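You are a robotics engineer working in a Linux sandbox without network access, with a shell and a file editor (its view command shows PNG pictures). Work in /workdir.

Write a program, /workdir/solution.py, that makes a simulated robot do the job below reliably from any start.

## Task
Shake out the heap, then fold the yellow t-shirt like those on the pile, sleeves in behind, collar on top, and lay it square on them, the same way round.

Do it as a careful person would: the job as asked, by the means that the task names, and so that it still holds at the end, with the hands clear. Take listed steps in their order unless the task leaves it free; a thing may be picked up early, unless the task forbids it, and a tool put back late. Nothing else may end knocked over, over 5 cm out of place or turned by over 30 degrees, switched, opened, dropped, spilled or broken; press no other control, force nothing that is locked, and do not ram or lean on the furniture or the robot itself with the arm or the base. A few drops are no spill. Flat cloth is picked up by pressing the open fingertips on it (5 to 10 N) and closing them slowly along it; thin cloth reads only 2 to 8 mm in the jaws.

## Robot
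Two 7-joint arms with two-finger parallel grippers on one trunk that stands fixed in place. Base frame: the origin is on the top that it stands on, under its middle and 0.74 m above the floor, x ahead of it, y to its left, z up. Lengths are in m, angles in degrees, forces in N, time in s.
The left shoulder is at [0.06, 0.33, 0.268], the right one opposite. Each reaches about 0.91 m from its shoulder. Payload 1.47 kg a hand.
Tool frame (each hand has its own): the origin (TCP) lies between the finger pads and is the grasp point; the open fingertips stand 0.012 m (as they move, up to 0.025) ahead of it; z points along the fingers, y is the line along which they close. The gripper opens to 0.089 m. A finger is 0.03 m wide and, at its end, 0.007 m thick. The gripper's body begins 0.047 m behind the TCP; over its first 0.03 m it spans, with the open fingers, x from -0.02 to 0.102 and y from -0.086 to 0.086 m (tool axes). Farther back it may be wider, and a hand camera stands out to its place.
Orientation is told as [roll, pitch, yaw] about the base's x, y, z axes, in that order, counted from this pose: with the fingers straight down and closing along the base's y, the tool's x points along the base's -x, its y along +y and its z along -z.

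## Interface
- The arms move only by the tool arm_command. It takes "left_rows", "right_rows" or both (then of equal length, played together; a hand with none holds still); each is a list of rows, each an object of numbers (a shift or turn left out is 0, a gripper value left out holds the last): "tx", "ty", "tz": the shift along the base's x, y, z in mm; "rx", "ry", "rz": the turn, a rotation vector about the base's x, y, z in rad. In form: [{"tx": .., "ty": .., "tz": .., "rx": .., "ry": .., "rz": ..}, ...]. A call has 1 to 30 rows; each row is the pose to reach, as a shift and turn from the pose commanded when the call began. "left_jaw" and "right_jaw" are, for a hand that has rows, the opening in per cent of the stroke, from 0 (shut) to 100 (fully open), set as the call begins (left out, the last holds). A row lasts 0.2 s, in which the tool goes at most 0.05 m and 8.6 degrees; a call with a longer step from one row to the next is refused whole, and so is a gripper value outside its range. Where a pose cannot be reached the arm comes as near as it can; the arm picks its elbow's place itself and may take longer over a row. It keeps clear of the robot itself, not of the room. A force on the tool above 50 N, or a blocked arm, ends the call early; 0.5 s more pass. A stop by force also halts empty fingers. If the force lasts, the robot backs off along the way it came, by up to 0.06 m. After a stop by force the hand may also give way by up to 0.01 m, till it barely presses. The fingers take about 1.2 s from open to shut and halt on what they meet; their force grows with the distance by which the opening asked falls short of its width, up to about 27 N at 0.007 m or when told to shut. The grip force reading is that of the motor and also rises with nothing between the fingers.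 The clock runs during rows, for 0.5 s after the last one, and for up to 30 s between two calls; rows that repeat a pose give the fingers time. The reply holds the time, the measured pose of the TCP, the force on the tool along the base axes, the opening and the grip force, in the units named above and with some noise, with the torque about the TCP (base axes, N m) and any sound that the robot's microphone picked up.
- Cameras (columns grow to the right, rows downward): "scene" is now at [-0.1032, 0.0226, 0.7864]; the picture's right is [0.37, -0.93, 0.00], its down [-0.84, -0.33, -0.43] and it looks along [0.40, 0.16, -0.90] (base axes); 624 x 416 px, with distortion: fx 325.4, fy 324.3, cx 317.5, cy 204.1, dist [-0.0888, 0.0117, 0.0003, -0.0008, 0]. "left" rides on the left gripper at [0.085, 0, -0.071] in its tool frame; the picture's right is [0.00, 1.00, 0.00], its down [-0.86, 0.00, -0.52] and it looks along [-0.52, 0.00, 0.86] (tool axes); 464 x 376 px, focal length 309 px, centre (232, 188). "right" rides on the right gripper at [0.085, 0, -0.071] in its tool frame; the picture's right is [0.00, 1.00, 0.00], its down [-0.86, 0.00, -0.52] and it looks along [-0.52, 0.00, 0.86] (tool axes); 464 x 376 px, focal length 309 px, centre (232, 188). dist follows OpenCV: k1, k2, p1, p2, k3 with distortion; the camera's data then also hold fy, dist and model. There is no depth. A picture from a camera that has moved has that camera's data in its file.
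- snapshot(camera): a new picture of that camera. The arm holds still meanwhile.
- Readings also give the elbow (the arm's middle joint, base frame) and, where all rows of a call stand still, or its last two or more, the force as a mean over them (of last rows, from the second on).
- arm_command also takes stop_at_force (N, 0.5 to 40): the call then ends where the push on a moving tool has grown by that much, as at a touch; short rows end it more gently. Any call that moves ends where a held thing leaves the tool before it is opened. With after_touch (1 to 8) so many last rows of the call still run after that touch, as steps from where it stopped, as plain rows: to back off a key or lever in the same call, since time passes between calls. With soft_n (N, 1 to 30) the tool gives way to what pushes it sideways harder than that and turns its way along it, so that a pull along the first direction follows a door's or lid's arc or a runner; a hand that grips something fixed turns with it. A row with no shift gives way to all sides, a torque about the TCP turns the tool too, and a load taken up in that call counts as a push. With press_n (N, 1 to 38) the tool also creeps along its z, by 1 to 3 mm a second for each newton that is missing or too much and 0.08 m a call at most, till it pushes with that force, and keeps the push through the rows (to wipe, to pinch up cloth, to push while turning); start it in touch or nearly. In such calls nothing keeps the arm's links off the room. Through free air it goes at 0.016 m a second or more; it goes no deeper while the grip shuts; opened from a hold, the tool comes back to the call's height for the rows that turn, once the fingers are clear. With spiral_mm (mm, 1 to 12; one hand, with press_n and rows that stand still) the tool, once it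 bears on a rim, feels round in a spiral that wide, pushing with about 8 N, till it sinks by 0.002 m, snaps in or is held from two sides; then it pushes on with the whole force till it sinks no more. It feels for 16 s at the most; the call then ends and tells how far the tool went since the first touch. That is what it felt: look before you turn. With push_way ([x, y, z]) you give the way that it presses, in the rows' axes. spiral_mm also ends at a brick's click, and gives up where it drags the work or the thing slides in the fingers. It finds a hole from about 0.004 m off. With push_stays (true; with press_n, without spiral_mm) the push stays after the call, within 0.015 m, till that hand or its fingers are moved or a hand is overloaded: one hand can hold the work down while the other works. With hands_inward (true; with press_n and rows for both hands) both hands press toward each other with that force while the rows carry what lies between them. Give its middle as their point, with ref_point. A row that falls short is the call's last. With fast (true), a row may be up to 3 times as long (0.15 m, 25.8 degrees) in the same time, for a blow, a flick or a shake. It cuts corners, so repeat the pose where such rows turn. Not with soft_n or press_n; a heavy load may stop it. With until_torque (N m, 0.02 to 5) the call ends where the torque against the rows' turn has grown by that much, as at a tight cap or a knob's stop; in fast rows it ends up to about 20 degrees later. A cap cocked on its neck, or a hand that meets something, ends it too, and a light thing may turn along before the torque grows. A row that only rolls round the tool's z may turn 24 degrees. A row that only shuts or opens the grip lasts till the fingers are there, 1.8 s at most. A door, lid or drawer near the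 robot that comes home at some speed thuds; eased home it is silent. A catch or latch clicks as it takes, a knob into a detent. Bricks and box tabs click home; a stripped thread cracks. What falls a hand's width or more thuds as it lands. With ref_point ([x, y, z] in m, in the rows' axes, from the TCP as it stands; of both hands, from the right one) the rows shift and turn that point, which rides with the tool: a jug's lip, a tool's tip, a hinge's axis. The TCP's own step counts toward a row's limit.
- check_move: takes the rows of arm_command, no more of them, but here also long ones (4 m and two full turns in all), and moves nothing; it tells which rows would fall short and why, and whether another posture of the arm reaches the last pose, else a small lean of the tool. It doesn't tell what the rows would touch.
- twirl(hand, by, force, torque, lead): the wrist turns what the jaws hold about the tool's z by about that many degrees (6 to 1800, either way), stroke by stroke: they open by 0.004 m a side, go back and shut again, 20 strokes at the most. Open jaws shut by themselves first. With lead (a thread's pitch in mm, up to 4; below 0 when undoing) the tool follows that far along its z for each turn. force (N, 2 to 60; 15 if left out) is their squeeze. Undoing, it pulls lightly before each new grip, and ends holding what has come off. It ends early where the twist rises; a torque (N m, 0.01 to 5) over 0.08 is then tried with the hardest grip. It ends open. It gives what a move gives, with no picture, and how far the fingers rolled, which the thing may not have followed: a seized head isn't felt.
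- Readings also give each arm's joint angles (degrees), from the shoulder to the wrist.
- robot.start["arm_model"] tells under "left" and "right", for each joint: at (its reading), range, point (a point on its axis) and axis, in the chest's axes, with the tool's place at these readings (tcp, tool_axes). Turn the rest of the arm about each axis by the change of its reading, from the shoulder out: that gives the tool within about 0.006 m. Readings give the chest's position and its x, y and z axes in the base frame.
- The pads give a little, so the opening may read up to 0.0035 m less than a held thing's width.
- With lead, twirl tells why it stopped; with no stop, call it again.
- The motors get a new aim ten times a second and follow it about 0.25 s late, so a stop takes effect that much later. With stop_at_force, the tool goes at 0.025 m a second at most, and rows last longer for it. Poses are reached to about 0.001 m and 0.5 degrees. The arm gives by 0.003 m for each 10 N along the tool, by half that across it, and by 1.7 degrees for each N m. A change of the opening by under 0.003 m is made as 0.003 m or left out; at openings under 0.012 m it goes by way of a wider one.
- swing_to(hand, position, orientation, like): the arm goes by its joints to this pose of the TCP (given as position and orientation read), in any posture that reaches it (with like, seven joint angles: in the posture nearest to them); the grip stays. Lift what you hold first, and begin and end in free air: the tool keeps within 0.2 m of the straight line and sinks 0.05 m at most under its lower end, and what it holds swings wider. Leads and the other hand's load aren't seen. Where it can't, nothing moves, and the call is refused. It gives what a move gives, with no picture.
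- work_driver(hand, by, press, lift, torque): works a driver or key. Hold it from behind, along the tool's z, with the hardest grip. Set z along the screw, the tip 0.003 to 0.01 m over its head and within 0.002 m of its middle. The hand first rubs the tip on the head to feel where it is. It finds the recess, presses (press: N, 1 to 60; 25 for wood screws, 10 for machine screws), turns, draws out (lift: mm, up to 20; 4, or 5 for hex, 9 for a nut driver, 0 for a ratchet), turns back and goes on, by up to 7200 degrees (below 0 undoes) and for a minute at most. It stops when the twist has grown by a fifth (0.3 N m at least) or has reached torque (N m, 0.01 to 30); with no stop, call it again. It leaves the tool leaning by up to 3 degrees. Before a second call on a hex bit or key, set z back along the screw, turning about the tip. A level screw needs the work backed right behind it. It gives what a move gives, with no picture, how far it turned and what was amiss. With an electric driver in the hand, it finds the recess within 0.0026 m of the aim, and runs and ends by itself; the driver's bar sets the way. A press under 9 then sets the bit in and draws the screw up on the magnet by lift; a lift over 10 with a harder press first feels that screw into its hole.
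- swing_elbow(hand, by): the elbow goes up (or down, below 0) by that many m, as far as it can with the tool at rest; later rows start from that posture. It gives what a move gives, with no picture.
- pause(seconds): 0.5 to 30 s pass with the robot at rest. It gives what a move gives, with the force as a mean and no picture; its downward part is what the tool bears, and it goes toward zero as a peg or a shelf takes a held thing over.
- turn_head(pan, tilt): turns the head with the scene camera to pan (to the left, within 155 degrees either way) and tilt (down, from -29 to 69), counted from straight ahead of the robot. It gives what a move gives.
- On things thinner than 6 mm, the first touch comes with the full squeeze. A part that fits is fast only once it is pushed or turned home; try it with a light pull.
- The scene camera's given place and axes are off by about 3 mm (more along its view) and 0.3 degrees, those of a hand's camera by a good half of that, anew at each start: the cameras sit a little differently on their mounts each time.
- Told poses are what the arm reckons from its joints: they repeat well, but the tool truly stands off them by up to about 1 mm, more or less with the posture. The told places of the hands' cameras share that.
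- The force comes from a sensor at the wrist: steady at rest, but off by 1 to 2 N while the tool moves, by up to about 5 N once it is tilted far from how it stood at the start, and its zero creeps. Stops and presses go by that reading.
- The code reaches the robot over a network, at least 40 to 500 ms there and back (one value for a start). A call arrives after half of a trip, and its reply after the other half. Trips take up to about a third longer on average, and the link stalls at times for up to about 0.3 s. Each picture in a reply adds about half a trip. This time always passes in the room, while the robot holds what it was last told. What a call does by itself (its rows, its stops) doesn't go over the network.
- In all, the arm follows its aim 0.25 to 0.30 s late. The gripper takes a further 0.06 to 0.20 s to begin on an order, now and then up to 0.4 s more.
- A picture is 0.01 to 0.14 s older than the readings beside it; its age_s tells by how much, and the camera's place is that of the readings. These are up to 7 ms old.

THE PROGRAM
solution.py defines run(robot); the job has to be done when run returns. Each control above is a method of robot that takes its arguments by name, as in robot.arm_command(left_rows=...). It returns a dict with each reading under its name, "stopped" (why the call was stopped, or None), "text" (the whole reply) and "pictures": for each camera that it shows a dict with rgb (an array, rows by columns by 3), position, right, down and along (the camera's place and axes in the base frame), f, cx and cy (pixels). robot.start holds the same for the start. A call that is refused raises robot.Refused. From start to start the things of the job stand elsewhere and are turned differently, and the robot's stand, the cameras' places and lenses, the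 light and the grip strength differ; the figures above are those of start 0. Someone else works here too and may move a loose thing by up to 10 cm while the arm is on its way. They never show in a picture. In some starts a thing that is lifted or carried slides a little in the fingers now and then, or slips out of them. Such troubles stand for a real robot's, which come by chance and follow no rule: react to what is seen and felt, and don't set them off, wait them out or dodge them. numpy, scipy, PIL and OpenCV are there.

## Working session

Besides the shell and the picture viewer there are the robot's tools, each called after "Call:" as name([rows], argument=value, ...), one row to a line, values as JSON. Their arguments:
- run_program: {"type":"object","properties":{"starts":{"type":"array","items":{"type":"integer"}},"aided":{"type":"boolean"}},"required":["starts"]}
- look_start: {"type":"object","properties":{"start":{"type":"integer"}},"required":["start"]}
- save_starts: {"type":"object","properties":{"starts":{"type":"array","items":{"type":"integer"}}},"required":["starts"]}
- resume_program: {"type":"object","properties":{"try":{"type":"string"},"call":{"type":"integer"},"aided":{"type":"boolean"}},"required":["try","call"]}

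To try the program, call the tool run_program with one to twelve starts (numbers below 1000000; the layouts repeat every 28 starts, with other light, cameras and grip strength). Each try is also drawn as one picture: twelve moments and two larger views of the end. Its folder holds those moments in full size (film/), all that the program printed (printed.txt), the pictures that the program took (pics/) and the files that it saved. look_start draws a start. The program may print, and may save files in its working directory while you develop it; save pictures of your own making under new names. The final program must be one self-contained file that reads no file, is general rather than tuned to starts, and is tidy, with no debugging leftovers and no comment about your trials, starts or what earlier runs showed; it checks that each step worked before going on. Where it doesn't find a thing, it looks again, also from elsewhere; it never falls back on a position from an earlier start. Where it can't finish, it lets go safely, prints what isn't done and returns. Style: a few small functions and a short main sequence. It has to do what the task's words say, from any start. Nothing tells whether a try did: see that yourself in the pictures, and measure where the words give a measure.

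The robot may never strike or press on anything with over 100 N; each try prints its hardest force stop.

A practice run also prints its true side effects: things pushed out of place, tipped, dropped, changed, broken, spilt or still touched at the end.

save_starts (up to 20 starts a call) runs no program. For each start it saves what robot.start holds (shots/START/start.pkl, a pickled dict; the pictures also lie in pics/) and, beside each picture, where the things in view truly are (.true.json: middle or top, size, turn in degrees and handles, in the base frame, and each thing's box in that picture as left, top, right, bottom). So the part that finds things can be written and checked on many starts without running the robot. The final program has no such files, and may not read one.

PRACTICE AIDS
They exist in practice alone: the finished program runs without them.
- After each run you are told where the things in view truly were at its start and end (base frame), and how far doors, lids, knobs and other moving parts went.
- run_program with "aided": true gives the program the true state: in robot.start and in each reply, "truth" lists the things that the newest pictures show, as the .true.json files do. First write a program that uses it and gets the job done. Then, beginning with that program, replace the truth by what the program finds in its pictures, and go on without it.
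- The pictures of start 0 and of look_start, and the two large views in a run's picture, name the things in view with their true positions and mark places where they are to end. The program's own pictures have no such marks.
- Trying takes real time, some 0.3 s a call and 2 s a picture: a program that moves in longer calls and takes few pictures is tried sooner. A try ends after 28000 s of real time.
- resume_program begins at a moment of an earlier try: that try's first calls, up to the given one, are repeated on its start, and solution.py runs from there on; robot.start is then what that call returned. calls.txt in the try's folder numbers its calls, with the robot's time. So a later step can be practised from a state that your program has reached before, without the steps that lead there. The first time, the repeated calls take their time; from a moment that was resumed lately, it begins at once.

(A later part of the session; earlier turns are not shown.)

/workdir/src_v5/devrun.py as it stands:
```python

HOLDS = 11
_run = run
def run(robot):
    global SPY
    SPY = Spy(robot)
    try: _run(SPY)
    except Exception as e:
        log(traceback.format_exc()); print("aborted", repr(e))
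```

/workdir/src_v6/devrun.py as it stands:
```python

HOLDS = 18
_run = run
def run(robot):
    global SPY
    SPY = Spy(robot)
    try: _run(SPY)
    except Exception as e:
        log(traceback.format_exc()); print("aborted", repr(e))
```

```bash
cd /workdir; cat src/d_steps.py src/e_main.py
```

```text
# ---------------------------------------------------------------- holding and laying

def plan_lay(site, span, hang, options, folded=False, angle_cost=lambda angle: 0):
    """Where to lay cloth that hangs from the hands: the pose at which they end, facing away from the robot,
    and the sense in which they get there. Each option is a sense and the spots that are to be pinched next.
    Folded cloth has to lie level and be let go right at the table."""
    lying = site.cloth_cost + folded * (400 * site.drape + 2 * lack(site.from_edge, 0, 0.06))
    ending = lack(site.from_edge, 0, 0.04) + folded * lack(site.from_pile, 0.075, 0.012).clip(max=12)
    plans = []
    for sense, next_spots in options:
        covered = lattice(-sense * np.linspace(0, hang, 7), np.linspace(-0.17, 0.17, 9))
        terms = [(lying, covered), (10 * site.drape, covered[-2:]),
                 (ending, lattice([0], np.linspace(-span, span, 9) / 2))]
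        for hand, spots in zip(HANDS, next_spots):
            track = lattice(-sense * np.linspace(-0.03, hang, 6), [SIDE[hand] * span / 2])
            terms += [(site.pinch_cost[hand], spots), (2 * site.hand_cost[hand], track)]
        pose, cost = cheapest_pose(terms, (0.4, 0.0), 0.36, 0.01, np.arange(-70, 71, 5),
                                   lambda angle: 0.15 * (angle / 60) ** 4 + angle_cost(angle))
        plans.append((cost, pose, sense))
    return min(plans, key=lambda plan: plan[0])[1:]


def hover_over(arms, pinches, line, ends):
    """Bring the hands above their pinches, turned so that the wrists can follow the pair to this line
    and over these ends, and so that the cameras are out of the way; False if they cannot get there."""
    left, right = (pinches[hand][:2] for hand in HANDS)
    turning = line - 90 - wrap(azimuth(left - right) - 90)

    def strain(hand, turn):
        start = wrist_turn(hand, pinches[hand], turn)
        bearings = [azimuth(end + SIDE[hand] * unit(line) * length(left - right) / 2 - SHOULDER[hand][:2])
                    for end in ends]
        most = max(abs(start), *(abs(start + turning + wrap(turn - start - bearing)) for bearing in bearings))
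        camera = pinches[hand][:2] + 0.1 * unit(turn)
        crowded = min(length(camera - (left + right) / 2) + 0.05, length(camera)) < 0.1
        return most + 60 * crowded + 1000 * (most > 168)

    choices = product(*(pinches[hand][2] + np.array([90, -90]) for hand in HANDS))
    for turns in sorted(choices, key=lambda turns: sum(map(strain, HANDS, turns))):
        if sum(map(strain, HANDS, turns)) < 1000 and all(
                arms.swing(hand, [*pinches[hand][:2], HOVER, turn, 0, 0])
                and arms.can_reach(hand, [*pinches[hand][:2], 0.005, turn, 0, 0]) for hand, turn in zip(HANDS, turns)):
            return True
        arms.park()
    return False


def bring_hand(arms, site, spot, turns):
    """Bring the better placed hand above the spot, with its camera toward one of these sides; gives that hand."""
    for hand in sorted(HANDS, key=lambda hand: at(site.hand_cost[hand], spot)):
        for turn in sorted(turns, key=lambda turn: abs(wrist_turn(hand, spot, turn))):
            if arms.swing(hand, [*spot, HOVER, turn, 0, 0]):
                return hand
    raise Setback("no hand can get there")


def pinch(arms, site, shirt, spots, opening, two_layers=None):
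    """Press the open fingertips on the cloth and close them along it, again if they catch too little.
    One hand may be named that has to catch two layers."""
    for tries_left in (2, 1, 0):
        heights = {hand: at(site.floor, spot) + 0.008 for hand, spot in spots.items()}
        arms.move({hand: [*spot, heights[hand]] for hand, spot in spots.items()}, jaw=opening)
        arms.stay(spots, 7 if max(heights.values()) < 0.025 else 24, press_n=8)
        arms.stay(spots, 4, jaw=0, press_n=8)
        thin = tries_left and two_layers in spots and arms.reading[two_layers + "_finger_gap"] < 0.0042
        spots = {hand: spot + 0.006 * unit(azimuth(centre_of(shirt.mask) - spot)) for hand, spot in spots.items()
                 if not arms.holds(hand) or (thin and hand == two_layers)}
        if not spots:
            return
        arms.stay(spots, 1, jaw=opening)
        arms.shift(spots, [0, 0, 0.04])
    raise Setback("the fingers did not catch the cloth")


def take(arms, site, shirt, pinches, line, ends, opening, two_layers=None):
    arms.stay(HANDS, 1, jaw=opening)
    if not hover_over(arms, pinches, line, ends):
        site.bar(pinches)
        raise Setback("the hands cannot get to the cloth")
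    site.check_unmoved()
    pinch(arms, site, shirt, {hand: pinches[hand][:2] for hand in HANDS}, opening, two_layers)


def check_held(arms):
    if not all(map(arms.holds, HANDS)):
        raise Setback("the cloth slipped out of the fingers")


def pull_taut(arms, most, force):
    """Draw the hands apart until the cloth between them pulls, then ease off."""
    check_held(arms)
    arms.raise_elbows()
    middle, line, span = arms.pair()
    if most > span:
        arms.carry([[*middle, line, most]], step=0.01, stop_at_force=force)
        middle, line, span = arms.pair()
        arms.carry([[*middle, line, span - 0.008]])


def shake(arms):
    swing = np.array([*unit(arms.pair()[1] - 90) * 0.03, 0, 0, 0, 0])
    strokes = (1, 1, -1, -1, 1, 1, -1, -1, 0, 0, 0)
    arms.play({hand: [arms.way[hand] + stroke * swing for stroke in strokes] for hand in HANDS}, fast=True)
    check_held(arms)


def let_go(arms, way):
    """Open a little and stroke on, which lays the pinched ridges flat, then rise."""
    arms.stay(HANDS, 1, jaw=25)
    arms.shift(HANDS, [*way * 0.035, 0], step=0.015)
    arms.shift(HANDS, [0, 0, 0.04], step=0.02)
    withdraw(arms, HANDS)


def withdraw(arms, hands):
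    """Open the fingers wide and rise clear of everything, as far as the arms can."""
    with suppress(Setback):
        arms.move({hand: [*arms.way[hand][:2], max(arms.way[hand][2], HOVER)] for hand in hands}, jaw=100)


def lay(arms, site, pose, sense, hang):
    """Let the cloth come to rest, touch its lower edge down and draw the hands down and away, toward the pose.
    They clear the pile and stay level with each other, so that the cloth is not pulled askew."""
    middle, _, span = arms.pair()
    along, way = -sense * np.linspace(hang, 0, int(hang / 0.005)), sense * unit(pose[2])
    swept = place(pose, lattice(along, np.linspace(span / 2, -span / 2, 16)))
    ground = at(site.drape, swept).reshape(-1, 2, 8).max(axis=2).mean(axis=1)
    room = at(site.from_pile, np.hstack([swept, swept + 0.02 * way])).min(axis=1)
    hanging = hang - np.r_[0, np.cumsum(np.hypot(np.diff(along), np.diff(ground)))]
    heights = np.maximum(ground + hanging + np.minimum(hanging, 0.02), np.interp(room, (0.028, 0.045), (0.07, 0.01)))
    path = [[*place(pose, (along[step], 0)), heights[step]] for step in np.flatnonzero(hanging > -0.004)[::-6][::-1]]
    arms.carry([[*path[0][:2], max(middle[2], path[0][2]), pose[2] + 90]], step=0.045)
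    arms.stay(HANDS, 8)
    arms.carry(path, step=0.045)
    check_held(arms)
    let_go(arms, way)


def draw_out(arms, site, hand):
    """Lay cloth that hangs from one hand down in a long strip across a free part of the table."""
    terms = [(site.pinch_cost[hand], lattice([-0.03, 0.03], [0.2 * side])) for hand, side in SIDE.items()]
    pose, _ = cheapest_pose([*terms, (site.cloth_cost, lattice([-0.06, 0.06], np.linspace(-0.2, 0.2, 9)))],
                            STAGE, 0.24, 0.02, np.arange(-60, 61, 10))
    start, end = place(pose, [(0, -0.15 * SIDE[hand]), (0, 0.21 * SIDE[hand])])
    arms.move({hand: [[*arms.way[hand][:2], HIGH], [*start, HIGH]]})
    arms.raise_elbows()
    arms.move({hand: [[*start, 0.38], [*end, at(site.floor, end) + 0.02]]})


def put_down(arms, site):
    """Let go of whatever is held; cloth that hangs is first laid on the table."""
    arms.sync(HANDS)
    hanging = [hand for hand in HANDS if arms.holds(hand) and arms.way[hand][2] > 0.04]
    for hand in sorted(HANDS, key=lambda hand: hand in hanging[:1]):
        with suppress(Setback):
            if hand in hanging[:1]:
                draw_out(arms, site, hand)
        with suppress(Setback):
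            arms.stay([hand], 1, jaw=max(40, min(arms.reading[hand + "_finger_gap"] * 1100, 100)))
            arms.shift([hand], [0, 0, 0.03])
        withdraw(arms, [hand])
        arms.park([hand])


def pluck(arms, site, shirt):
    """Take the shirt with one hand and draw it out, so that it leaves the pile and its corners come apart."""
    rim = GRID[np.abs(depth_inside(shirt.mask) - 0.014) < CELL]
    spot = rim[at(np.minimum(*site.pinch_cost.values()), rim).argmin()]
    if lies_on_pile(site, shirt):
        spot = place(site.pile, (0.04, 0))
    hand = bring_hand(arms, site, spot, closing_way(site, spot, 90)[2] + np.array([90, -90]))
    pinch(arms, site, shirt, {hand: spot}, 35)
    arms.shift([hand], [0, 0, 0.1])
    put_down(arms, site)


# ---------------------------------------------------------------- shaking out

def tips_of(mask):
    """The corners of the mask's outline and how pointed each is: 0 on a straight edge, 1 at a right angle."""
    border = GRID[tuple(contour_of(mask)[:, 0, ::-1].T)]
    walked = np.cumsum(length(border - np.roll(border, 1, axis=0)))
    sharpness = (0.52 - at(blur(mask, 0.016), border)) / 0.24
    tips = [sharpness.argmax()]
    for index in np.argsort(-sharpness):
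        apart = np.abs(walked[tips] - walked[index])
        if sharpness[index] > 0.3 and (np.minimum(apart, walked[-1] - apart) > 0.058).all():
            tips.append(index)
    return border[tips], sharpness[tips]


def grain_of(shirt):
    """The way in which most of the cloth's folds run."""
    slope_x, slope_y = np.gradient(blur(np.log(shirt.view.sum(axis=-1) + 10), 0.002))
    slopes = (slope_x + 1j * slope_y)[depth_inside(shirt.mask) > 0.012]
    return 90 + np.angle(np.sum(slopes ** 2 / (np.abs(slopes) + 1e-9)), deg=True) / 2


def by_hands(site, first, second):
    """The two spots shared out between the hands, and what that costs."""
    options = []
    for left, right in ((first, second), (second, first)):
        crossed = lack(-abs(wrap(azimuth(left[:2] - right[:2]) - 95)), -60, 40)
        cost = at(site.pinch_cost["left"], left[:2]) + at(site.pinch_cost["right"], right[:2]) + crossed
        options.append(({"left": left, "right": right}, float(cost)))
    return min(options, key=lambda option: option[1])


def hem_likeness(mask, first, second):
    """How well the cloth from these two tips inward fills a strip as wide as the hem, from 0 to 1."""
    span = length(first - second)
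    edge = np.array([*(first + second) / 2, azimuth(first - second) + 90])
    points = lattice(np.arange(-0.035, 0.16, 0.01), np.arange(-0.07, span + 0.07, 0.01) - span / 2)
    strip = (points[..., 0] > 0) & (np.abs(points[..., 1]) < span / 2)
    cloth = at(mask, place(edge, points * (np.sign(local(edge, centre_of(mask))[0]), 1)))
    return (cloth & strip).sum() / (cloth | strip).sum() - 2 * max(abs(span - 0.3) - 0.03, 0)


def choose_corners(site, shirt, held, spread):
    """A spot at a corner for each hand, and whether these look like the hem's. Of a heap the pointed ends
    of its folds are taken. Once the shirt has hung open, the tips that hung lowest are true corners."""
    tips, sharpness = tips_of(shirt.mask)
    drop = np.zeros(len(tips)) if held is None else np.abs(local([*held[0], azimuth(held[0] - held[1])], tips)[:, 1])
    kept = np.zeros(len(tips), bool) if held is None else length(tips[:, None] - held).min(axis=1) < 0.07
    trust = np.maximum(1 + (drop - drop.max()) / 0.1, 0.4 * kept)
    grain, options = grain_of(shirt), []
    for pair in map(list, combinations(range(len(tips)), 2)):
        between = np.subtract(*tips[pair])
        spots, cost = by_hands(site, *(centre_of(shirt.mask & (length(GRID - tip) < 0.028)) for tip in tips[pair]))
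        if spread or drop.max() > 0.17:
            hem = hem_likeness(shirt.mask, *tips[pair])
            merit = (5 * max(hem, 0.5) + 0.5 * sharpness[pair].clip(max=1).sum() - 2 * abs(length(between) - WIDTH)
                     - lack(-cost, -2, 2))
        else:
            hem, askew = 0, np.sin(np.radians(azimuth(between) - grain)) ** 12
            merit = ((length(between) / WIDTH) ** 3 + 3 * sharpness[pair].clip(max=0.67).sum() - askew
                     - lack(-cost, -9, 3))
        if not spread:
            merit += 1.5 * trust[pair].sum() - 9 * kept[pair].all()
        if length(between) > 0.19:
            options.append((merit, spots, hem > 0.75))
    if not options:
        raise Setback("no two corners lie far enough apart")
    return max(options, key=lambda option: option[0])[1:]


def closing_way(site, spot, line):
    """The pinch at this spot: the fingers close along the line unless one would land on the pile."""
    terms = [(lack(site.from_pile, 0.04, 0.02), lattice([-0.025, 0.025], [-0.012, 0.012]))]
    return cheapest_pose(terms, spot, 0, 1, line + np.arange(-90, 90, 15),
                         lambda angle: 0.3 * np.sin(np.radians(angle - line)) ** 2)[0]


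def shake_out(arms, site, shirt, held, spread, turn_over):
    """Lift the shirt by two corners, shake it and lay it down; gives where these corners now lie."""
    spots, is_hem = choose_corners(site, shirt, held, spread)
    between = spots["left"] - spots["right"]
    line, room = azimuth(between), between * max(0.183 / length(between) - 1, 0) / 2
    pinches = {hand: closing_way(site, spots[hand] + SIDE[hand] * room, line) for hand in HANDS}
    take(arms, site, shirt, pinches, 90, [STAGE], 35)
    middle, line, _ = arms.pair()
    toward = centre_of(shirt.mask) - middle[:2]
    arms.carry([[*middle[:2] + 0.6 * toward, 0.1 + length(toward), line], [*STAGE, HIGH, np.clip(line, 70, 110)]])
    pull_taut(arms, 0.6, 2.0)
    shake(arms)
    span = arms.pair()[2]
    hang, senses = 0.26 if span > 0.37 else 0.4, [1, -1]
    if is_hem and span < 0.35:
        turning = np.sign(toward @ unit(line - 90))
        senses = [turning if turn_over else 1]
        next_spots = np.array([(0.165 - 0.025 * senses[0] * turning, 0.125)])
    elif 0.37 < span < 0.45:
        next_spots = np.array([(hang - 0.025, 0.11), (hang - 0.025, 0.19)])
    else:
        next_spots = np.array([(hang - 0.04, 0.06), (0, span / 2)])
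    options = [(sense, [next_spots * (-sense, side) for side in SIDE.values()]) for sense in senses]
    pose, sense = plan_lay(site, span, hang, options)
    lay(arms, site, pose, sense, hang)
    return place(pose, [(0, span / 2), (0, -span / 2)])


# ---------------------------------------------------------------- folding

def find_flat(site, shirt):
    """The pose of the place for the fold across, pointing to the collar, if the shirt lies spread out face up;
    and whether it lies spread out face down instead."""
    if area_of(shirt.mask) < 0.62 * AREA:
        return None, False
    fits = []
    for scale in (0.85, 0.92, 0.99):
        pose, match = fit_outline(shirt.mask, [line * (scale, 1) for line in FLAT_OUTLINE], 0.064, site.table)
        seam, clearness = find_seam(shirt.view, shirt.mask, pose, 0.22 * scale - 0.065)
        fits.append((clearness > 0.68, match, np.array([*place(pose, (seam[0] - SEAM_TO_FOLD, 0)), pose[2]])))
    face_up, match, flat = max(fits, key=lambda fit: fit[:2])
    if face_up and match > 0.45:
        return flat, False
    return None, match > 0.68 and area_of(shirt.mask) > 0.72 * AREA


def reach_over_pile(site, first, across):
    """How far the arms reach to lay a crease there, the first hand holding the collar's end."""
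    return max(length(place(site.pile, (0.085 if hand == first else -0.1, across)) - SHOULDER[hand][:2])
               for hand in HANDS)


def collar_hand(site):
    """The hand that can best hold the collar's end while the shirt is laid across the pile."""
    def cost(hand):
        reach = max(reach_over_pile(site, hand, across) for across in (-CREASE, CREASE))
        return (wrap(site.pile[2] - 180 + 90 * SIDE[hand]) / 100) ** 4 + lack(-reach, -0.7, 0.12)
    return min(HANDS, key=cost)


def crease_sides(site):
    """The long sides of the pile on which the hands may end: the nearer one, and the other if it is in easy reach."""
    reach = {side: reach_over_pile(site, collar_hand(site), side * CREASE) for side in (-1, 1)}
    return [side for side in reach if reach[side] < 0.72 or reach[side] <= reach[-side]]


def crease_spots(side, first, fold=0):
    """Where each hand holds a side crease of the shirt folded in half."""
    return np.array([(fold + (0.185 if hand == first else 0.012), side * CREASE) for hand in HANDS])


def middle_pinches(site, shirt, flat):
    """A pinch on the fold across near each side edge."""
    pinches = []
    for side, edge in zip((-1, 1), extent(shirt.mask, flat, 1, -0.03, 0.015)):
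        spots = place(flat, [(0, side * across) for across in np.linspace(0.1, min(side * edge - 0.019, 0.143), 20)])
        pinches.append(np.array([*spots[max((at(site.from_edge, spots) > 0.028).sum() - 1, 0)], flat[2]]))
    return by_hands(site, *pinches)


def fold_in_half(arms, site, shirt, flat):
    """Lift the shirt by its middle and lay it down with the collar's half on top; gives the way to the collar."""
    pinches, _ = middle_pinches(site, shirt, flat)
    left, right = (pinches[hand][:2] for hand in HANDS)
    sense = -np.sign(unit(azimuth(left - right) - 90) @ unit(flat[2]))
    hang, first = 0.215, collar_hand(site)
    held_at = (0.03, local(flat, (left + right) / 2)[1])
    options = [(sense, -sense * (crease_spots(side, first) - held_at)) for side in crease_sides(site)]
    pose, _ = plan_lay(site, length(left - right), hang, options, True,
                       lambda angle: (wrap(angle + 90 * sense + 90 * SIDE[first] - 90) / 85) ** 6)
    take(arms, site, shirt, pinches, pose[2] + 90, [pose[:2], place(pose, (-sense * hang, 0))], 50)
    middle, line, _ = arms.pair()
    arms.carry([[*middle[:2], hang + 0.1, line]], step=0.03)
    pull_taut(arms, WIDTH, 1.5)
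    lay(arms, site, pose, sense, hang)
    return azimuth(-sense * unit(pose[2]))


def find_half(site, shirt, heading):
    """The pose of the fold below the collar, pointing to it, if the shirt lies in half with the collar on top."""
    if not 0.38 < area_of(shirt.mask) / AREA < 0.64:
        return None
    pose, match = fit_outline(shirt.mask, HALF_OUTLINE, 0.16, site.table, heading + np.arange(-40, 41, 4))
    seam, clearness = find_seam(shirt.view, shirt.mask, pose, SEAM_TO_FOLD)
    half = np.array([*place(pose, (0, 0.8 * seam[1])), pose[2]])
    fold, top = extent(shirt.mask, half, 0, 0, CREASE)
    return half if match > 0.5 and clearness > 0.65 and abs(top - fold - PILE_LENGTH) < 0.028 else None


def slide_pile(arms, site, by):
    """Push the board sideways with the open fingertips."""
    way = np.sign(by) * unit(site.pile[2] + 90)
    start, before = site.pile[:2] - way * (BOARD_WIDTH / 2 + 0.045), site.pile
    hand = bring_hand(arms, site, start, [azimuth(-way)])
    arms.move({hand: [*start, -0.009]}, jaw=100, step=0.03)
    arms.shift([hand], [*way * (abs(by) + 0.03), 0], step=0.01)
    arms.shift([hand], [*-way * 0.03, 0])
    withdraw(arms, [hand])
    arms.park()
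    site.pile = before + [*way * abs(by), 0]
    site.measure_pile()
    site.slid += local(before, site.pile[:2])[1]


def pile_slide(site, shirt):
    """How far the pile has to be drawn sideways for the arms to reach its far side; 0 if cloth lies in the way."""
    reach = {side: reach_over_pile(site, collar_hand(site), side * CREASE) for side in (-1, 1)}
    near, excess = min(reach, key=reach.get), max(reach.values()) - 0.82
    by = near * min(1.1 * excess, 0.14)
    swept = place(site.pile, lattice(np.linspace(-0.14, 0.14, 15), np.linspace(0, by + near * 0.13, 15)))
    return by if excess > 0.03 and not at(shirt.mask, swept).any() else 0


def lay_on_pile(arms, site, shirt, half):
    """Lift the half by a side crease, turn its other side under on the pile and lay the rest over it."""
    site.measure_pile()
    first = collar_hand(site)
    side = min((-1, 1), key=lambda side: lack(-reach_over_pile(site, first, side * CREASE), -0.62, 0.1) + sum(
        at(site.pinch_cost[hand], spot) for hand, spot in zip(HANDS, place(half, crease_spots(side, first)))))
    spots = crease_spots(side, first, extent(shirt.mask, half, 0, side * CREASE, 0.02)[0])
    along = spots[:, 0].mean() - extent(shirt.mask, half, 0, 0, CREASE)[1] / 2 + 0.013
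    line = 90 + wrap(site.pile[2] + 90 * SIDE[first] - 180)
    path = [[*place(site.pile, (along, side * across)), PILE_TOP + height, line - side * twist]
            for across, height, twist in WAY_OVER_PILE]
    pinches = {hand: np.array([*place(half, spot), half[2] + 90]) for hand, spot in zip(HANDS, spots)}
    take(arms, site, shirt, pinches, line, [np.array(point[:2]) for point in path], 50, first)
    middle, start_line, _ = arms.pair()
    inward = -side * unit(half[2] + 90)
    arms.carry([[*middle[:2] + inward * 0.06, middle[2] + 0.2, start_line], [*middle[:2] + inward * 0.08, 0.41]],
               step=0.03)
    arms.raise_elbows()
    arms.carry(path[:1])
    shake(arms)
    arms.stay(HANDS, 8)
    arms.carry(path[1:], step=0.02)
    let_go(arms, side * unit(site.pile[2] + 90))
    arms.park()
    pat_flat(arms, site, -side)


def pat_flat(arms, site, side):
    """Press down the crease that was turned under, which stands higher than the pinched one."""
    spots = place(site.pile, [(-0.015, side * 0.068), (-0.05, side * 0.064)])
    hand = bring_hand(arms, site, spots[0], site.pile[2] + np.array([90, -90]))
    for spot in spots:
        arms.move({hand: [[*spot, PILE_TOP + 0.065], [*spot, PILE_TOP + 0.015]]}, jaw=60)
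        arms.stay([hand], 7, press_n=7)
        arms.shift([hand], [0, 0, 0.055])
    withdraw(arms, [hand])


# ---------------------------------------------------------------- finishing

def lies_on_pile(site, shirt):
    return area_of(shirt.mask) < 0.42 * AREA and (site.from_pile[shirt.mask] < 0.04).mean() > 0.75


def as_packet(site, shirt):
    """The shirt seen at the height at which it lies on the pile."""
    view = from_above(shirt.picture, PILE_TOP + 0.018)
    return Shirt(filled(contour_of(is_yellow(view, site))), view, shirt.picture)


def jutting(site, packet):
    """Where cloth sticks out most from the packet's sides or bottom: a pose on the pile's edge that points
    outward, and by how much."""
    found = []
    for turn, half, offsets in ((90, PILE_WIDTH / 2, np.arange(-0.08, 0.096, 0.006)),
                                (180, PILE_LENGTH / 2, np.arange(-0.084, 0.085, 0.006)),
                                (270, PILE_WIDTH / 2, np.arange(-0.095, 0.08, 0.006))):
        pose = site.pile + [0, 0, turn]
        edge = np.array([extent(packet.mask, pose, 0, offset, 0.004)[1] for offset in offsets])
        beyond = edge - np.clip(np.percentile(edge, 40), half - 0.006, half + 0.015)
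        offset = offsets[beyond > beyond.max() - 0.002]
        found.append((beyond.max(), np.array([*place(pose, (half, offset[len(offset) // 2])), pose[2]])))
    return max(found, key=lambda jut: jut[0])


def tuck_in(arms, site, pose, by):
    """Scoop cloth that sticks out there back over the pile's edge with the closed fingers."""
    start, edge, brink, end = place(pose, [(by + 0.035, 0), (0.016, 0), (0.006, 0), (-0.007, 0)])
    hand = bring_hand(arms, site, start, pose[2] + np.array([90, -90]))
    arms.stay([hand], 1, jaw=0)
    arms.move({hand: [*start, PILE_TOP - 0.006]})
    arms.move({hand: [[*edge, PILE_TOP - 0.004], *([*spot, PILE_TOP + 0.005] for spot in (brink, end, start))]},
              step=0.01)
    arms.move({hand: [*start, HOVER]})
    withdraw(arms, [hand])


def roughness(packet, where):
    """The depth of the strongest shading there that is finer than the packet's rounding."""
    brightness, cloth = np.log(packet.view[..., :2].sum(axis=-1) + 10), depth_inside(packet.mask)
    smooth = blur(brightness * (cloth > 0.004), 0.006) / (blur(cloth > 0.004, 0.006) + 1e-6)
    return np.percentile(np.abs(blur(brightness, 0.0015) - smooth)[where & (cloth > 0.007)], 99.3)


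def flaws(site, packet):
    """The packet's measures, each as a share of what a neat fold allows."""
    points = local(site.pile, GRID[packet.mask])
    ends = np.array([extent(packet.mask, site.pile, 0, across, 0.02) for across in (-0.045, 0.045)])
    sides = np.array([extent(packet.mask, site.pile, 1, along, 0.02) for along in (-0.07, 0, 0.06)])
    off = np.r_[ends * (-1, 1) - PILE_LENGTH / 2, sides * (-1, 1) - PILE_WIDTH / 2]
    corners = [(ends[:, 0].mean(), side) for side in sides.mean(axis=0)]
    seam, clearness = find_seam(packet.view, packet.mask, site.pile, PILE_LENGTH / 2 - 0.07)
    off_collar = length((local(site.pile, GRID) - seam - (0.07, 0)) / (0.085, 0.078)) > 1
    return {"edges": max(np.abs(off).max(), site.from_pile[packet.mask].max()) / 0.025,
            "size": np.abs(off.sum(axis=1)).max() / 0.025,
            "cloth sticking out": jutting(site, packet)[0] / 0.015,
            "corners": max(length(points - corner).min() for corner in corners) / 0.035,
            "collar": max(abs(seam[1] - sides[2].mean()) / 0.025, 0.4 / max(clearness, 0.1)),
            "wrinkles": roughness(packet, off_collar) / 0.1}


def square_up(arms, site, shirt):
    """Tuck in what sticks out of the shirt on the pile; gives the flaws that it then has."""
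    for _ in range(3):
        by, pose = jutting(site, as_packet(site, shirt))
        if not 0.01 < by < 0.028:
            break
        tuck_in(arms, site, pose, by)
        shirt = site.look()
    return flaws(site, as_packet(site, shirt))


# ---------------------------------------------------------------- the job

def fold(arms, site):
    """Look, take the step that the shirt's state calls for, and look again. A packet that is only just
    neat is folded anew while there are holds to spare. Gives the flaws of the packet that is left."""
    held, heading, setbacks = None, None, 0
    for holds_left in range(HOLDS, -1, -1):
        try:
            shirt = site.look()
            if lies_on_pile(site, shirt):
                found = square_up(arms, site, shirt)
                if holds_left < 9 or max(found.values()) < np.interp(holds_left, (9, HOLDS - 10), (1, 0.8)):
                    return found
            if not holds_left:
                break
            half = None if heading is None else find_half(site, shirt, heading)
            flat, face_down = find_flat(site, shirt)
            if lies_on_pile(site, shirt) or setbacks >= 2:
                held, heading = None, None
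                pluck(arms, site, shirt)
            elif half is not None and pile_slide(site, shirt):
                slide_pile(arms, site, pile_slide(site, shirt))
            elif half is not None:
                lay_on_pile(arms, site, shirt, half)
            elif flat is not None and middle_pinches(site, shirt, flat)[1] < 5:
                held, heading = None, fold_in_half(arms, site, shirt, flat)
            else:
                held, heading = shake_out(arms, site, shirt, held, face_down or flat is not None, face_down), None
            setbacks = 0
        except Setback as problem:
            print("Trying again:", problem)
            setbacks += 1
            if any(map(arms.holds, HANDS)):
                held = None
            put_down(arms, site)
    return None


def run(robot):
    arms = Arms(robot)
    try:
        site = Site(arms)
        found = fold(arms, site)
        if abs(site.slid) > 0.015:
            slide_pile(arms, site, -site.slid)
            found = found and flaws(site, as_packet(site, site.look()))
        if not found:
            raise Setback("the shirt could not be folded")
        if max(found.values()) > 1:
            raise Setback("the shirt lies on the pile, but not neatly: " + max(found, key=found.get))
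        print("Done: the shirt lies folded on the pile.")
    except Setback as problem:
        withdraw(arms, HANDS)
        print("Not done:", problem)
```

```bash
cd /workdir; cat src/harness.py src/devrun.py; cat tmp/sub.py; cat tmp/t_see.py; ls runs | tail -15; ls runs/039_start459
```

```text
# ================================================================ practice harness
import os, time, pickle, traceback
LOG = open("log.txt", "w"); T0 = time.time(); START = int(os.getcwd().split("start")[-1]) if "start" in os.getcwd() else 0
class Spy:
    def __init__(s, r): s.r = r; s.start = r.start; s.Refused = r.Refused; s.t = 0; s.truth = r.start.get("truth"); s.n = 0; s.all = {}
    def __getattr__(s, name):
        def call(**k):
            s.n += 1
            try: rep = getattr(s.r, name)(**k)
            except s.r.Refused as e:
                log("REFUSED", name, rnd(k) if name == "swing_to" else "", e); raise
            s.t = rep.get("time_s", s.t)
            if name == "snapshot" and rep.get("truth"):
                for t in rep["truth"]: s.all[t["name"]] = t
                s.truth = list(s.all.values())
            extra = [l for l in rep["text"].splitlines() if not l.startswith(("time_s", "left_", "right_", "chest", "head", "left joints", "right joints", "truth", "every row", "taken")) and "changed by as much" not in l]
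            if extra and name != "snapshot": log("  TEXT", name, str(extra)[:400])
            return rep
        return call
SPY = None
def log(*a): print("[%d %.0f r%.0f]" % (SPY.n, SPY.t, time.time() - T0), *a, file=LOG, flush=True)
def rnd(v):
    if isinstance(v, dict): return {k: rnd(x) for k, x in v.items()}
    if isinstance(v, (list, tuple)): return [rnd(x) for x in v]
    if isinstance(v, (np.ndarray, float, np.floating)): return np.round(np.asarray(v, float), 3).tolist() if np.size(v) < 30 else "..."
    return v
def state(arms, tag):
    L = arms.reading
    log(tag, *["%s %s gap=%.4f F=%s q=%s |" % (h[0], np.round(arms.way[h], 3).tolist(), L[h + "_finger_gap"], L[h + "_wrist_force"], np.round(L[h + "_joint angles"]).astype(int).tolist()) for h in HANDS])
def truth(name="yellow t-shirt"):
    for t in SPY.truth or []:
        if t["name"] == name: return t
def traced(name, before=False, after=False):
    f = globals()[name]
    def g(*a, **k):
        if before: state(a[0], "before " + name)
        r = f(*a, **k)
        if after: state(a[0], "after " + name)
        if not before and not after: log(name, "->", rnd(r))
        return r
    globals()[name] = g
for n in ("plan_lay", "find_flat", "find_half", "fit_outline", "find_seam", "middle_pinches", "choose_corners", "flaws", "jutting"): traced(n)
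for n in ("pinch", "pull_taut"): traced(n, after=True)
for n in ("let_go", "put_down"): traced(n, before=True)
_re = Arms.raise_elbows
def raise_elbows(arms):
    q = [np.round(arms.reading[h + "_joint angles"][:4]).tolist() for h in HANDS]; _re(arms)
    p = [np.round(arms.reading[h + "_joint angles"][:4]).tolist() for h in HANDS]
    if p != q: log("elbows", q, p)
Arms.raise_elbows = raise_elbows
_stay = Arms.stay
def stay(arms, hands, rows, **k):
    _stay(arms, hands, rows, **k)
    if k.get("jaw") == 0: log("closed", {h: (arms.reading[h + "_finger_gap"], round(arms.way[h][2], 3)) for h in hands})
Arms.stay = stay
_init = Setback.__init__
def init(self, *a): _init(self, *a); log("SETBACK", a, [f.name + ":%d" % f.lineno for f in traceback.extract_stack()[-7:-1]])
Setback.__init__ = init
LOOKS = []
_look = Site.look
def look(site, *a, **k):
    shirt = _look(site, *a, **k); t = truth()
    log("LOOK", len(LOOKS), "area %.2f" % (area_of(shirt.mask) / AREA), "pile", rnd(site.pile), {k: t[k] for k in ("top_z", "lies_open")} if t else "",
        [(u["name"].split()[-2][:4], u["centre"][:2], round(u["yaw"] + 90)) for u in SPY.truth or [] if u["name"] != "yellow t-shirt" and "yaw" in u])
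    LOOKS.append(dict(shirt=np.packbits(shirt.mask), picture=dict(shirt.picture), truth=SPY.truth, pile=site.pile, table=np.packbits(site.table), call=SPY.n, pinches=None))
    pickle.dump(LOOKS, open("looks.pkl", "wb"))
    return shirt
Site.look = look
_take = take
def take(arms, site, shirt, pinches, *a, **k):
    log("TAKE", rnd(pinches), rnd(a[0])); LOOKS[-1]["pinches"] = pinches; LOOKS[-1]["pile2"] = site.pile; pickle.dump(LOOKS, open("looks.pkl", "wb"))
    return _take(arms, site, shirt, pinches, *a, **k)

HOLDS = 14
_run = run
def run(robot):
    global SPY
    SPY = Spy(robot)
    try: _run(SPY)
    except Exception as e:
        log(traceback.format_exc()); print("aborted", repr(e))
def sub(path, old, new):
    s=open(path).read(); assert s.count(old)==1,(path,old,s.count(old)); open(path,'w').write(s.replace(old,new))
def swap(path, start, end, new):
    s=open(path).read(); i=s.index(start); j=s.index(end,i+1) if end else len(s); open(path,'w').write(s[:i]+new+s[j:])
A,B,C,D,E,H='src/a_base.py','src/b_arms.py','src/c_see.py','src/d_steps.py','src/e_main.py','src/harness.py'
import sys; sys.path.insert(0,'/workdir/tmp')
from t_flat import *
import m
def site_from(L):
    s=Site.__new__(Site); s.barred=[]; s.table=unpack(L['table']); s.pile=L['pile']; s.draw_charts()
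    s.lengthwise=max(np.diff(cv2.boxPoints(cv2.minAreaRect(contour_of(s.table))),axis=0),key=length)[::-1]; return s
def reshirt(L,s):
    view=from_above(L['picture'],s.drape+0.005)
    return Shirt(filled(contour_of(tidy(is_yellow(view,s)|is_hidden(view)&unpack(L['shirt'])))),view,L['picture'])
TR=[]
for nm in('fit_outline','find_seam'):
    def w(f):
        def g(*a,**k): r=f(*a,**k); TR.append(round(r[1],2)); return r
        return g
    setattr(m,nm,w(getattr(m,nm)))
if __name__=='__main__':
  ims=[]
  for n,L in samples(sys.argv[1]):
    i=int(n.split(':')[1])
    if len(sys.argv)>2 and str(i) not in sys.argv[2]: continue
    s=site_from(L); sh=reshirt(L,s); t0=time.time(); L['shirt']=np.packbits(sh.mask); TR.clear()
    if lies_on_pile(s,sh): kind='packet %s'%is_neat(s,sh); L['pinches']=None
    elif (h:=find_half(s,sh)) is not None: kind='half'; L['pinches']={'left':np.array([*place(h,(0.012,CREASE)),h[2]+90]),'right':np.array([*place(h,(0.185,CREASE)),h[2]+90])}
    elif (f:=find_flat(s,sh)) is not None: L['pinches'],c=middle_pinches(s,sh,f); kind='flat %.1f'%c
    else:
        held=None if i==0 else np.array(ty(L)['own_corners'])[2:,:2] if i==1 else np.array(ty(L)['own_corners'])[:2,:2]
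        sp,hem=choose_corners(s,sh,held); l=azimuth(sp['left']-sp['right']); L['pinches']={h:closing_way(s,sp[h],l) for h in HANDS}; kind='hem' if hem else 'any'
    print(n,kind,TR,'axis %.0f'%(azimuth(s.lengthwise)%180),'%.1fs'%(time.time()-t0))
    ims.append(tile(L,n[9:]+' '+kind,half=0.15 if i==0 else 0.28,px=0.0024*(0.15/0.28 if i==0 else 1))[:232,:232])
  ims+=[ims[0]*0]*(-len(ims)%8)
  cv2.imwrite('/workdir/tmp/a.png',np.vstack([np.hstack(ims[i:i+8]) for i in range(0,len(ims),8)]))
037_start442
037_start446
038_start423
039_start448
039_start450
039_start452
039_start455
039_start459
039_start460
039_start467
039_start468
039_start469
039_start472
039_start473
039_start474
calls.txt
film
film.png
log.txt
looks.pkl
pics
pre.pkl
printed.txt
solution.py
```

```bash
cd /workdir; cat runs/039_start459/log.txt | cut -c1-220 | head -90; cat tmp/looks.py
```

```text
[4 9 r10] fit_outline -> [[0.535, 0.174, 135.0], 0.909]
[4 9 r10] find_seam -> [[0.042, -0.001], 0.996]
[4 9 r10] find_seam -> [[0.017, 0.023], 0.306]
[7 13 r17] fit_outline -> [[0.529, 0.167, 134.5], 0.917]
[7 13 r17] find_seam -> [[0.044, 0.001], 1.0]
[7 13 r17] find_seam -> [[0.036, 0.023], 0.307]
[8 13 r19] fit_outline -> [[0.536, 0.173, 134.0], 0.909]
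[8 13 r19] find_seam -> [[0.042, 0.003], 0.995]
[8 13 r19] find_seam -> [[0.01, 0.028], 0.306]
[11 21 r26] LOOK 0 area 0.21 pile [0.529, 0.167, 134.5] {'top_z': 0.073, 'lies_open': 0.21} [('red', [0.528, 0.171], 133), ('blue', [0.528, 0.186], 131), ('bamb', [0.526, 0.179], 132)]
[11 21 r26] find_flat -> [None, False]
[11 21 r27] choose_corners -> [{'left': [0.281, 0.038], 'right': [0.148, -0.092]}, False]
[11 21 r27] TAKE {'left': [0.281, 0.038, 44.181], 'right': [0.148, -0.092, 44.181]} 90
[20 39 r130] closed {'left': (0.0032, np.float64(0.003)), 'right': (0.0039, np.float64(0.006))}
[20 39 r130] after pinch l [0.281, 0.037, 0.003, -45.9, -0.357, -0.207] gap=0.0032 F=[0.1, 0.5, 8.5] q=[49, 6, 3, 150, 0, 24, 7] | r [0.149, -0.09, 0.006, -46.001, 0.01, 0.566] gap=0.0039 F=[-0.2, 0.3, 6.6] q=[26, -20, 5
[23 49 r237] after pull_taut l [0.401, 0.201, 0.496, -19.4, 0.0, 0.0] gap=0.0032 F=[-0.3, -1.2, -0.3] q=[32, -10, -9, 78, -2, 112, 3] | r [0.258, -0.2, 0.496, -19.5, 0.0, 0.0] gap=0.0028 F=[0.2, 1.1, -0.3] q=[23, -32, 5,
[24 52 r264] plan_lay -> [[0.45, -0.01, -20.0], 1]
[27 60 r337] before let_go l [0.518, 0.192, 0.07, -19.715, 0.0, 0.0] gap=0.0032 F=[-0.1, -0.7, 0.0] q=[32, 13, -16, 126, 5, 42, -6] | r [0.372, -0.208, 0.07, -19.815, 0.0, 0.0] gap=0.0028 F=[0.4, 1.0, 0.1] q=[8, -13, 14,
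[37 77 r383] LOOK 1 area 0.65 pile [0.529, 0.167, 134.5] {'top_z': 0.074, 'lies_open': 0.65} [('red', [0.528, 0.171], 133), ('blue', [0.528, 0.186], 131), ('bamb', [0.526, 0.179], 132)]
[37 77 r384] fit_outline -> [[0.373, -0.013, 343.5], 0.53]
[37 77 r384] find_seam -> [[0.075, 0.039], 0.045]
[37 77 r384] fit_outline -> [[0.387, -0.018, 344.0], 0.531]
[37 77 r384] find_seam -> [[0.111, -0.06], -0.0]
[37 77 r384] fit_outline -> [[0.403, -0.019, 344.5], 0.528]
[37 77 r384] find_seam -> [[0.126, -0.059], -0.0]
[37 77 r384] find_flat -> [None, False]
[37 77 r385] choose_corners -> [{'left': [0.259, 0.169], 'right': [0.181, -0.106]}, np.True_]
[37 77 r385] TAKE {'left': [0.259, 0.169, 74.054], 'right': [0.181, -0.106, 74.054]} 90
[46 96 r470] closed {'left': (0.0037, np.float64(0.002)), 'right': (0.0032, np.float64(0.002))}
[46 96 r470] after pinch l [0.261, 0.167, 0.002, -15.9, -0.055, -0.192] gap=0.0037 F=[0.5, -1.5, 8.7] q=[-4, -18, 53, 170, 35, 25, -1] | r [0.181, -0.103, 0.002, -15.899, 0.398, 0.303] gap=0.0032 F=[0.4, 1.9, 7.9] q=[14,
[47 96 r475]   TEXT arm_command ['stops so far: 1', "stopped in row 1 (right hand): the arm was blocked (arm near the robot's body); the commanded pose is now the measured one"]
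[47 96 r475] SETBACK ('a move of the arms fell short',) ['run:1048', 'fold:1033', 'shake_out:770', 'carry:254', 'move:233', 'play:215']
[47 96 r475] before put_down l [0.262, 0.166, 0.003, -15.9, 0.014, -0.316] gap=0.0037 F=[-0.5, -0.6, 2.7] q=[-4, -18, 53, 170, 36, 25, -1] | r [0.182, -0.101, 0.003, -15.499, 0.3, 0.332] gap=0.0032 F=[0.4, 1.0, 1.7] q=[1
[48 98 r484]   TEXT arm_command ['stops so far: 1']
[49 99 r489]   TEXT arm_command ['stops so far: 1']
[50 100 r499]   TEXT arm_command ['stops so far: 1']
[51 103 r518]   TEXT swing_to ['stops so far: 1']
[52 104 r528]   TEXT arm_command ['stops so far: 1']
[53 105 r533]   TEXT arm_command ['stops so far: 1']
[54 107 r535]   TEXT arm_command ['stops so far: 1']
[55 110 r539]   TEXT swing_to ['stops so far: 1']
[57 114 r548]   TEXT swing_to ['stops so far: 1']
[59 117 r553]   TEXT swing_to ['stops so far: 1']
[59 117 r553] LOOK 2 area 0.65 pile [0.529, 0.167, 134.5] {'top_z': 0.073, 'lies_open': 0.64} [('red', [0.528, 0.171], 133), ('blue', [0.528, 0.186], 131), ('bamb', [0.526, 0.179], 132)]
[59 117 r553] fit_outline -> [[0.371, -0.016, 343.5], 0.553]
[59 117 r553] find_seam -> [[0.096, -0.06], -0.0]
[59 117 r553] fit_outline -> [[0.385, -0.02, 343.5], 0.552]
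[59 117 r553] find_seam -> [[0.111, -0.06], -0.0]
[59 117 r553] fit_outline -> [[0.399, -0.024, 343.5], 0.549]
[59 117 r553] find_seam -> [[0.126, -0.06], -0.0]
[59 117 r553] find_flat -> [None, False]
[59 117 r554] choose_corners -> [{'left': [0.506, 0.183], 'right': [0.334, -0.223]}, False]
[59 117 r554] TAKE {'left': [0.506, 0.183, 66.961], 'right': [0.334, -0.223, 66.961]} 90
[60 121 r557]   TEXT arm_command ['stops so far: 1']
[61 124 r561]   TEXT swing_to ['stops so far: 1']
[63 125 r564]   TEXT swing_to ['stops so far: 1']
[66 127 r568]   TEXT arm_command ['stops so far: 1']
[67 132 r609]   TEXT arm_command ['stops so far: 1']
[68 139 r683]   TEXT arm_command ['stops so far: 1']
[68 139 r683] closed {'left': (0.0032, np.float64(0.053)), 'right': (0.0028, np.float64(0.002))}
[68 139 r683] after pinch l [0.506, 0.183, 0.053, -23.3, 0.052, -0.131] gap=0.0032 F=[-2.3, -0.2, 9.2] q=[8, 14, 10, 128, -4, 39, -2] | r [0.337, -0.221, 0.002, -23.1, 0.288, 0.421] gap=0.0028 F=[0.2, 1.0, 6.4] q=[-41, -
[69 142 r711]   TEXT arm_command ['stops so far: 1']
[70 144 r727]   TEXT arm_command ['stops so far: 1']
[71 145 r733]   TEXT arm_command ['stops so far: 1']
[71 145 r733] after pull_taut l [0.411, 0.226, 0.497, -20.4, 0.0, 0.0] gap=0.0032 F=[0.2, -0.8, 0.0] q=[6, -10, 8, 77, 2, 112, -5] | r [0.245, -0.228, 0.497, -20.191, 0.0, 0.0] gap=0.0028 F=[0.3, 1.1, 0.0] q=[-21, -36, 2
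[72 147 r754]   TEXT arm_command ['stops so far: 1']
[72 147 r755] plan_lay -> [[0.5, 0.17, -10.0], 1]
[73 151 r777]   TEXT arm_command ['stops so far: 1']
[74 154 r801]   TEXT arm_command ['stops so far: 1']
[75 157 r837]   TEXT arm_command ['stops so far: 1']
[75 157 r837] before let_go l [0.522, 0.411, 0.07, -10.294, 0.0, 0.0] gap=0.0032 F=[-0.1, -0.8, 0.2] q=[3, 11, -13, 128, 3, 41, -22] | r [0.438, -0.064, 0.07, -10.085, 0.0, 0.0] gap=0.0028 F=[-0.1, 1.1, 0.2] q=[-74, -37,
[76 158 r851]   TEXT arm_command ['stops so far: 1']
[77 159 r853]   TEXT arm_command ['stops so far: 1']
[78 160 r855]   TEXT arm_command ['stops so far: 1']
[79 162 r858]   TEXT arm_command ['stops so far: 1']
[80 164 r863]   TEXT swing_to ['stops so far: 1']
[81 167 r868]   TEXT swing_to ['stops so far: 1']
[83 170 r872]   TEXT swing_to ['stops so far: 1']
[85 173 r879]   TEXT swing_to ['stops so far: 1']
[85 173 r879] LOOK 3 area 0.54 pile [0.529, 0.167, 134.5] {'top_z': 0.072, 'lies_open': 0.54} [('red', [0.529, 0.172], 133), ('blue', [0.528, 0.186], 131), ('bamb', [0.526, 0.179], 132)]
[85 173 r879] find_flat -> [None, False]
[85 173 r880] choose_corners -> [{'left': [0.322, 0.353], 'right': [0.26, 0.082]}, np.True_]
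[85 173 r880] TAKE {'left': [0.322, 0.353, 77.114], 'right': [0.26, 0.082, 77.114]} 90
[86 175 r882]   TEXT arm_command ['stops so far: 1']
[87 178 r885]   TEXT swing_to ['stops so far: 1']
[89 182 r890]   TEXT swing_to ['stops so far: 1']
[92 183 r896]   TEXT arm_command ['stops so far: 1']
[93 185 r910]   TEXT arm_command ['stops so far: 1']
[94 192 r977]   TEXT arm_command ['stops so far: 1']
[94 192 r977] closed {'left': (0.0037, np.float64(0.003)), 'right': (0.0037, np.float64(0.003))}
"""looks.py RUNDIR... : ortho views of every look, with mask, truth and pinches -> tmp/a.png"""
import sys,pickle; sys.path.insert(0,'/workdir/tmp')
from m import *
def unpack(b): return np.unpackbits(b)[:GRID.shape[0]*GRID.shape[1]].reshape(GRID.shape[:2])>0
def from_above_pts(picture,heights,points):
    rays = np.dstack([points, np.broadcast_to(heights, points.shape[:2])]) - picture["position"]
    ahead = np.maximum(rays @ picture["along"], 1e-3)
    x, y = rays @ picture["right"] / ahead, rays @ picture["down"] / ahead
    k1, k2, p1, p2, k3 = picture.get("dist", np.zeros(5)); r = np.minimum(x * x + y * y, 3); radial = 1 + k1 * r + k2 * r ** 2 + k3 * r ** 3
    column = picture["cx"] + picture["f"] * (x * radial + 2 * p1 * x * y + p2 * (r + 2 * x * x))
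    row = picture["cy"] + picture.get("fy", picture["f"]) * (y * radial + p1 * (r + 2 * y * y) + 2 * p2 * x * y)
    return cv2.remap(picture["rgb"].astype(np.float32), column.astype(np.float32), row.astype(np.float32), cv2.INTER_LINEAR)
def tile(L,name,half=0.3,px=0.0022,centre=None,contour=True):
    sh=unpack(L['shirt']); c=centre_of(sh) if centre is None else centre
    n=int(2*half/px); a=(np.arange(n)-n/2)*px
    pts=np.stack(np.meshgrid(c[0]-a,c[1]-a,indexing='ij'),-1)
    on=(np.abs(local(L['pile'],pts))-(PILE_LENGTH/2,PILE_WIDTH/2)).clip(0); h=PILE_TOP*np.clip(1-length(on)/0.04,0,1)+0.005
    im=np.ascontiguousarray(from_above_pts(L['picture'],h,pts).clip(0,255).astype(np.uint8)[...,::-1])
    P=lambda p:tuple(np.rint(((c-np.asarray(p)[:2])/px+n/2)[::-1]).astype(int).tolist())
    if contour:
        m=at(sh,pts).astype(np.uint8); cv2.drawContours(im,cv2.findContours(m,cv2.RETR_EXTERNAL,cv2.CHAIN_APPROX_NONE)[0],-1,(255,255,255),1)
    txt=name
    for t in L['truth'] or []:
        if t['name']=='yellow t-shirt':
            for i,p in enumerate(t['own_corners']): cv2.circle(im,P(p),3,[(255,0,0),(255,160,0),(0,0,255),(160,0,255)][i],-1)
            cv2.circle(im,P(t['neck']),3,(0,0,0),-1); txt+=' o%.2f'%t['lies_open']
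    txt+=' a%.2f'%(area_of(sh)/AREA)
    for h,p in (L['pinches'] or {}).items(): cv2.line(im,P(p[:2]-unit(p[2])*0.022),P(p[:2]+unit(p[2])*0.022),(255,255,0) if h=='left' else (255,0,255),2)
    cv2.putText(im,txt,(3,12),0,0.42,(255,255,255),1)
    return im
if __name__=='__main__':
    rows=[]
    for d in sys.argv[1:]:
        try: Ls=pickle.load(open(d+'/looks.pkl','rb'))
        except Exception: continue
        rows.append([tile(L,d.split('/')[-1][-11:]+':%d'%i) for i,L in enumerate(Ls)])
    w=min(max(map(len,rows)),7); out=[]
    for r in rows:
        for i in range(0,len(r),w):
            part=r[i:i+w]; out.append(np.hstack(part+[r[0]*0]*(w-len(part))))
    cv2.imwrite('/workdir/tmp/a.png',np.vstack(out))
```

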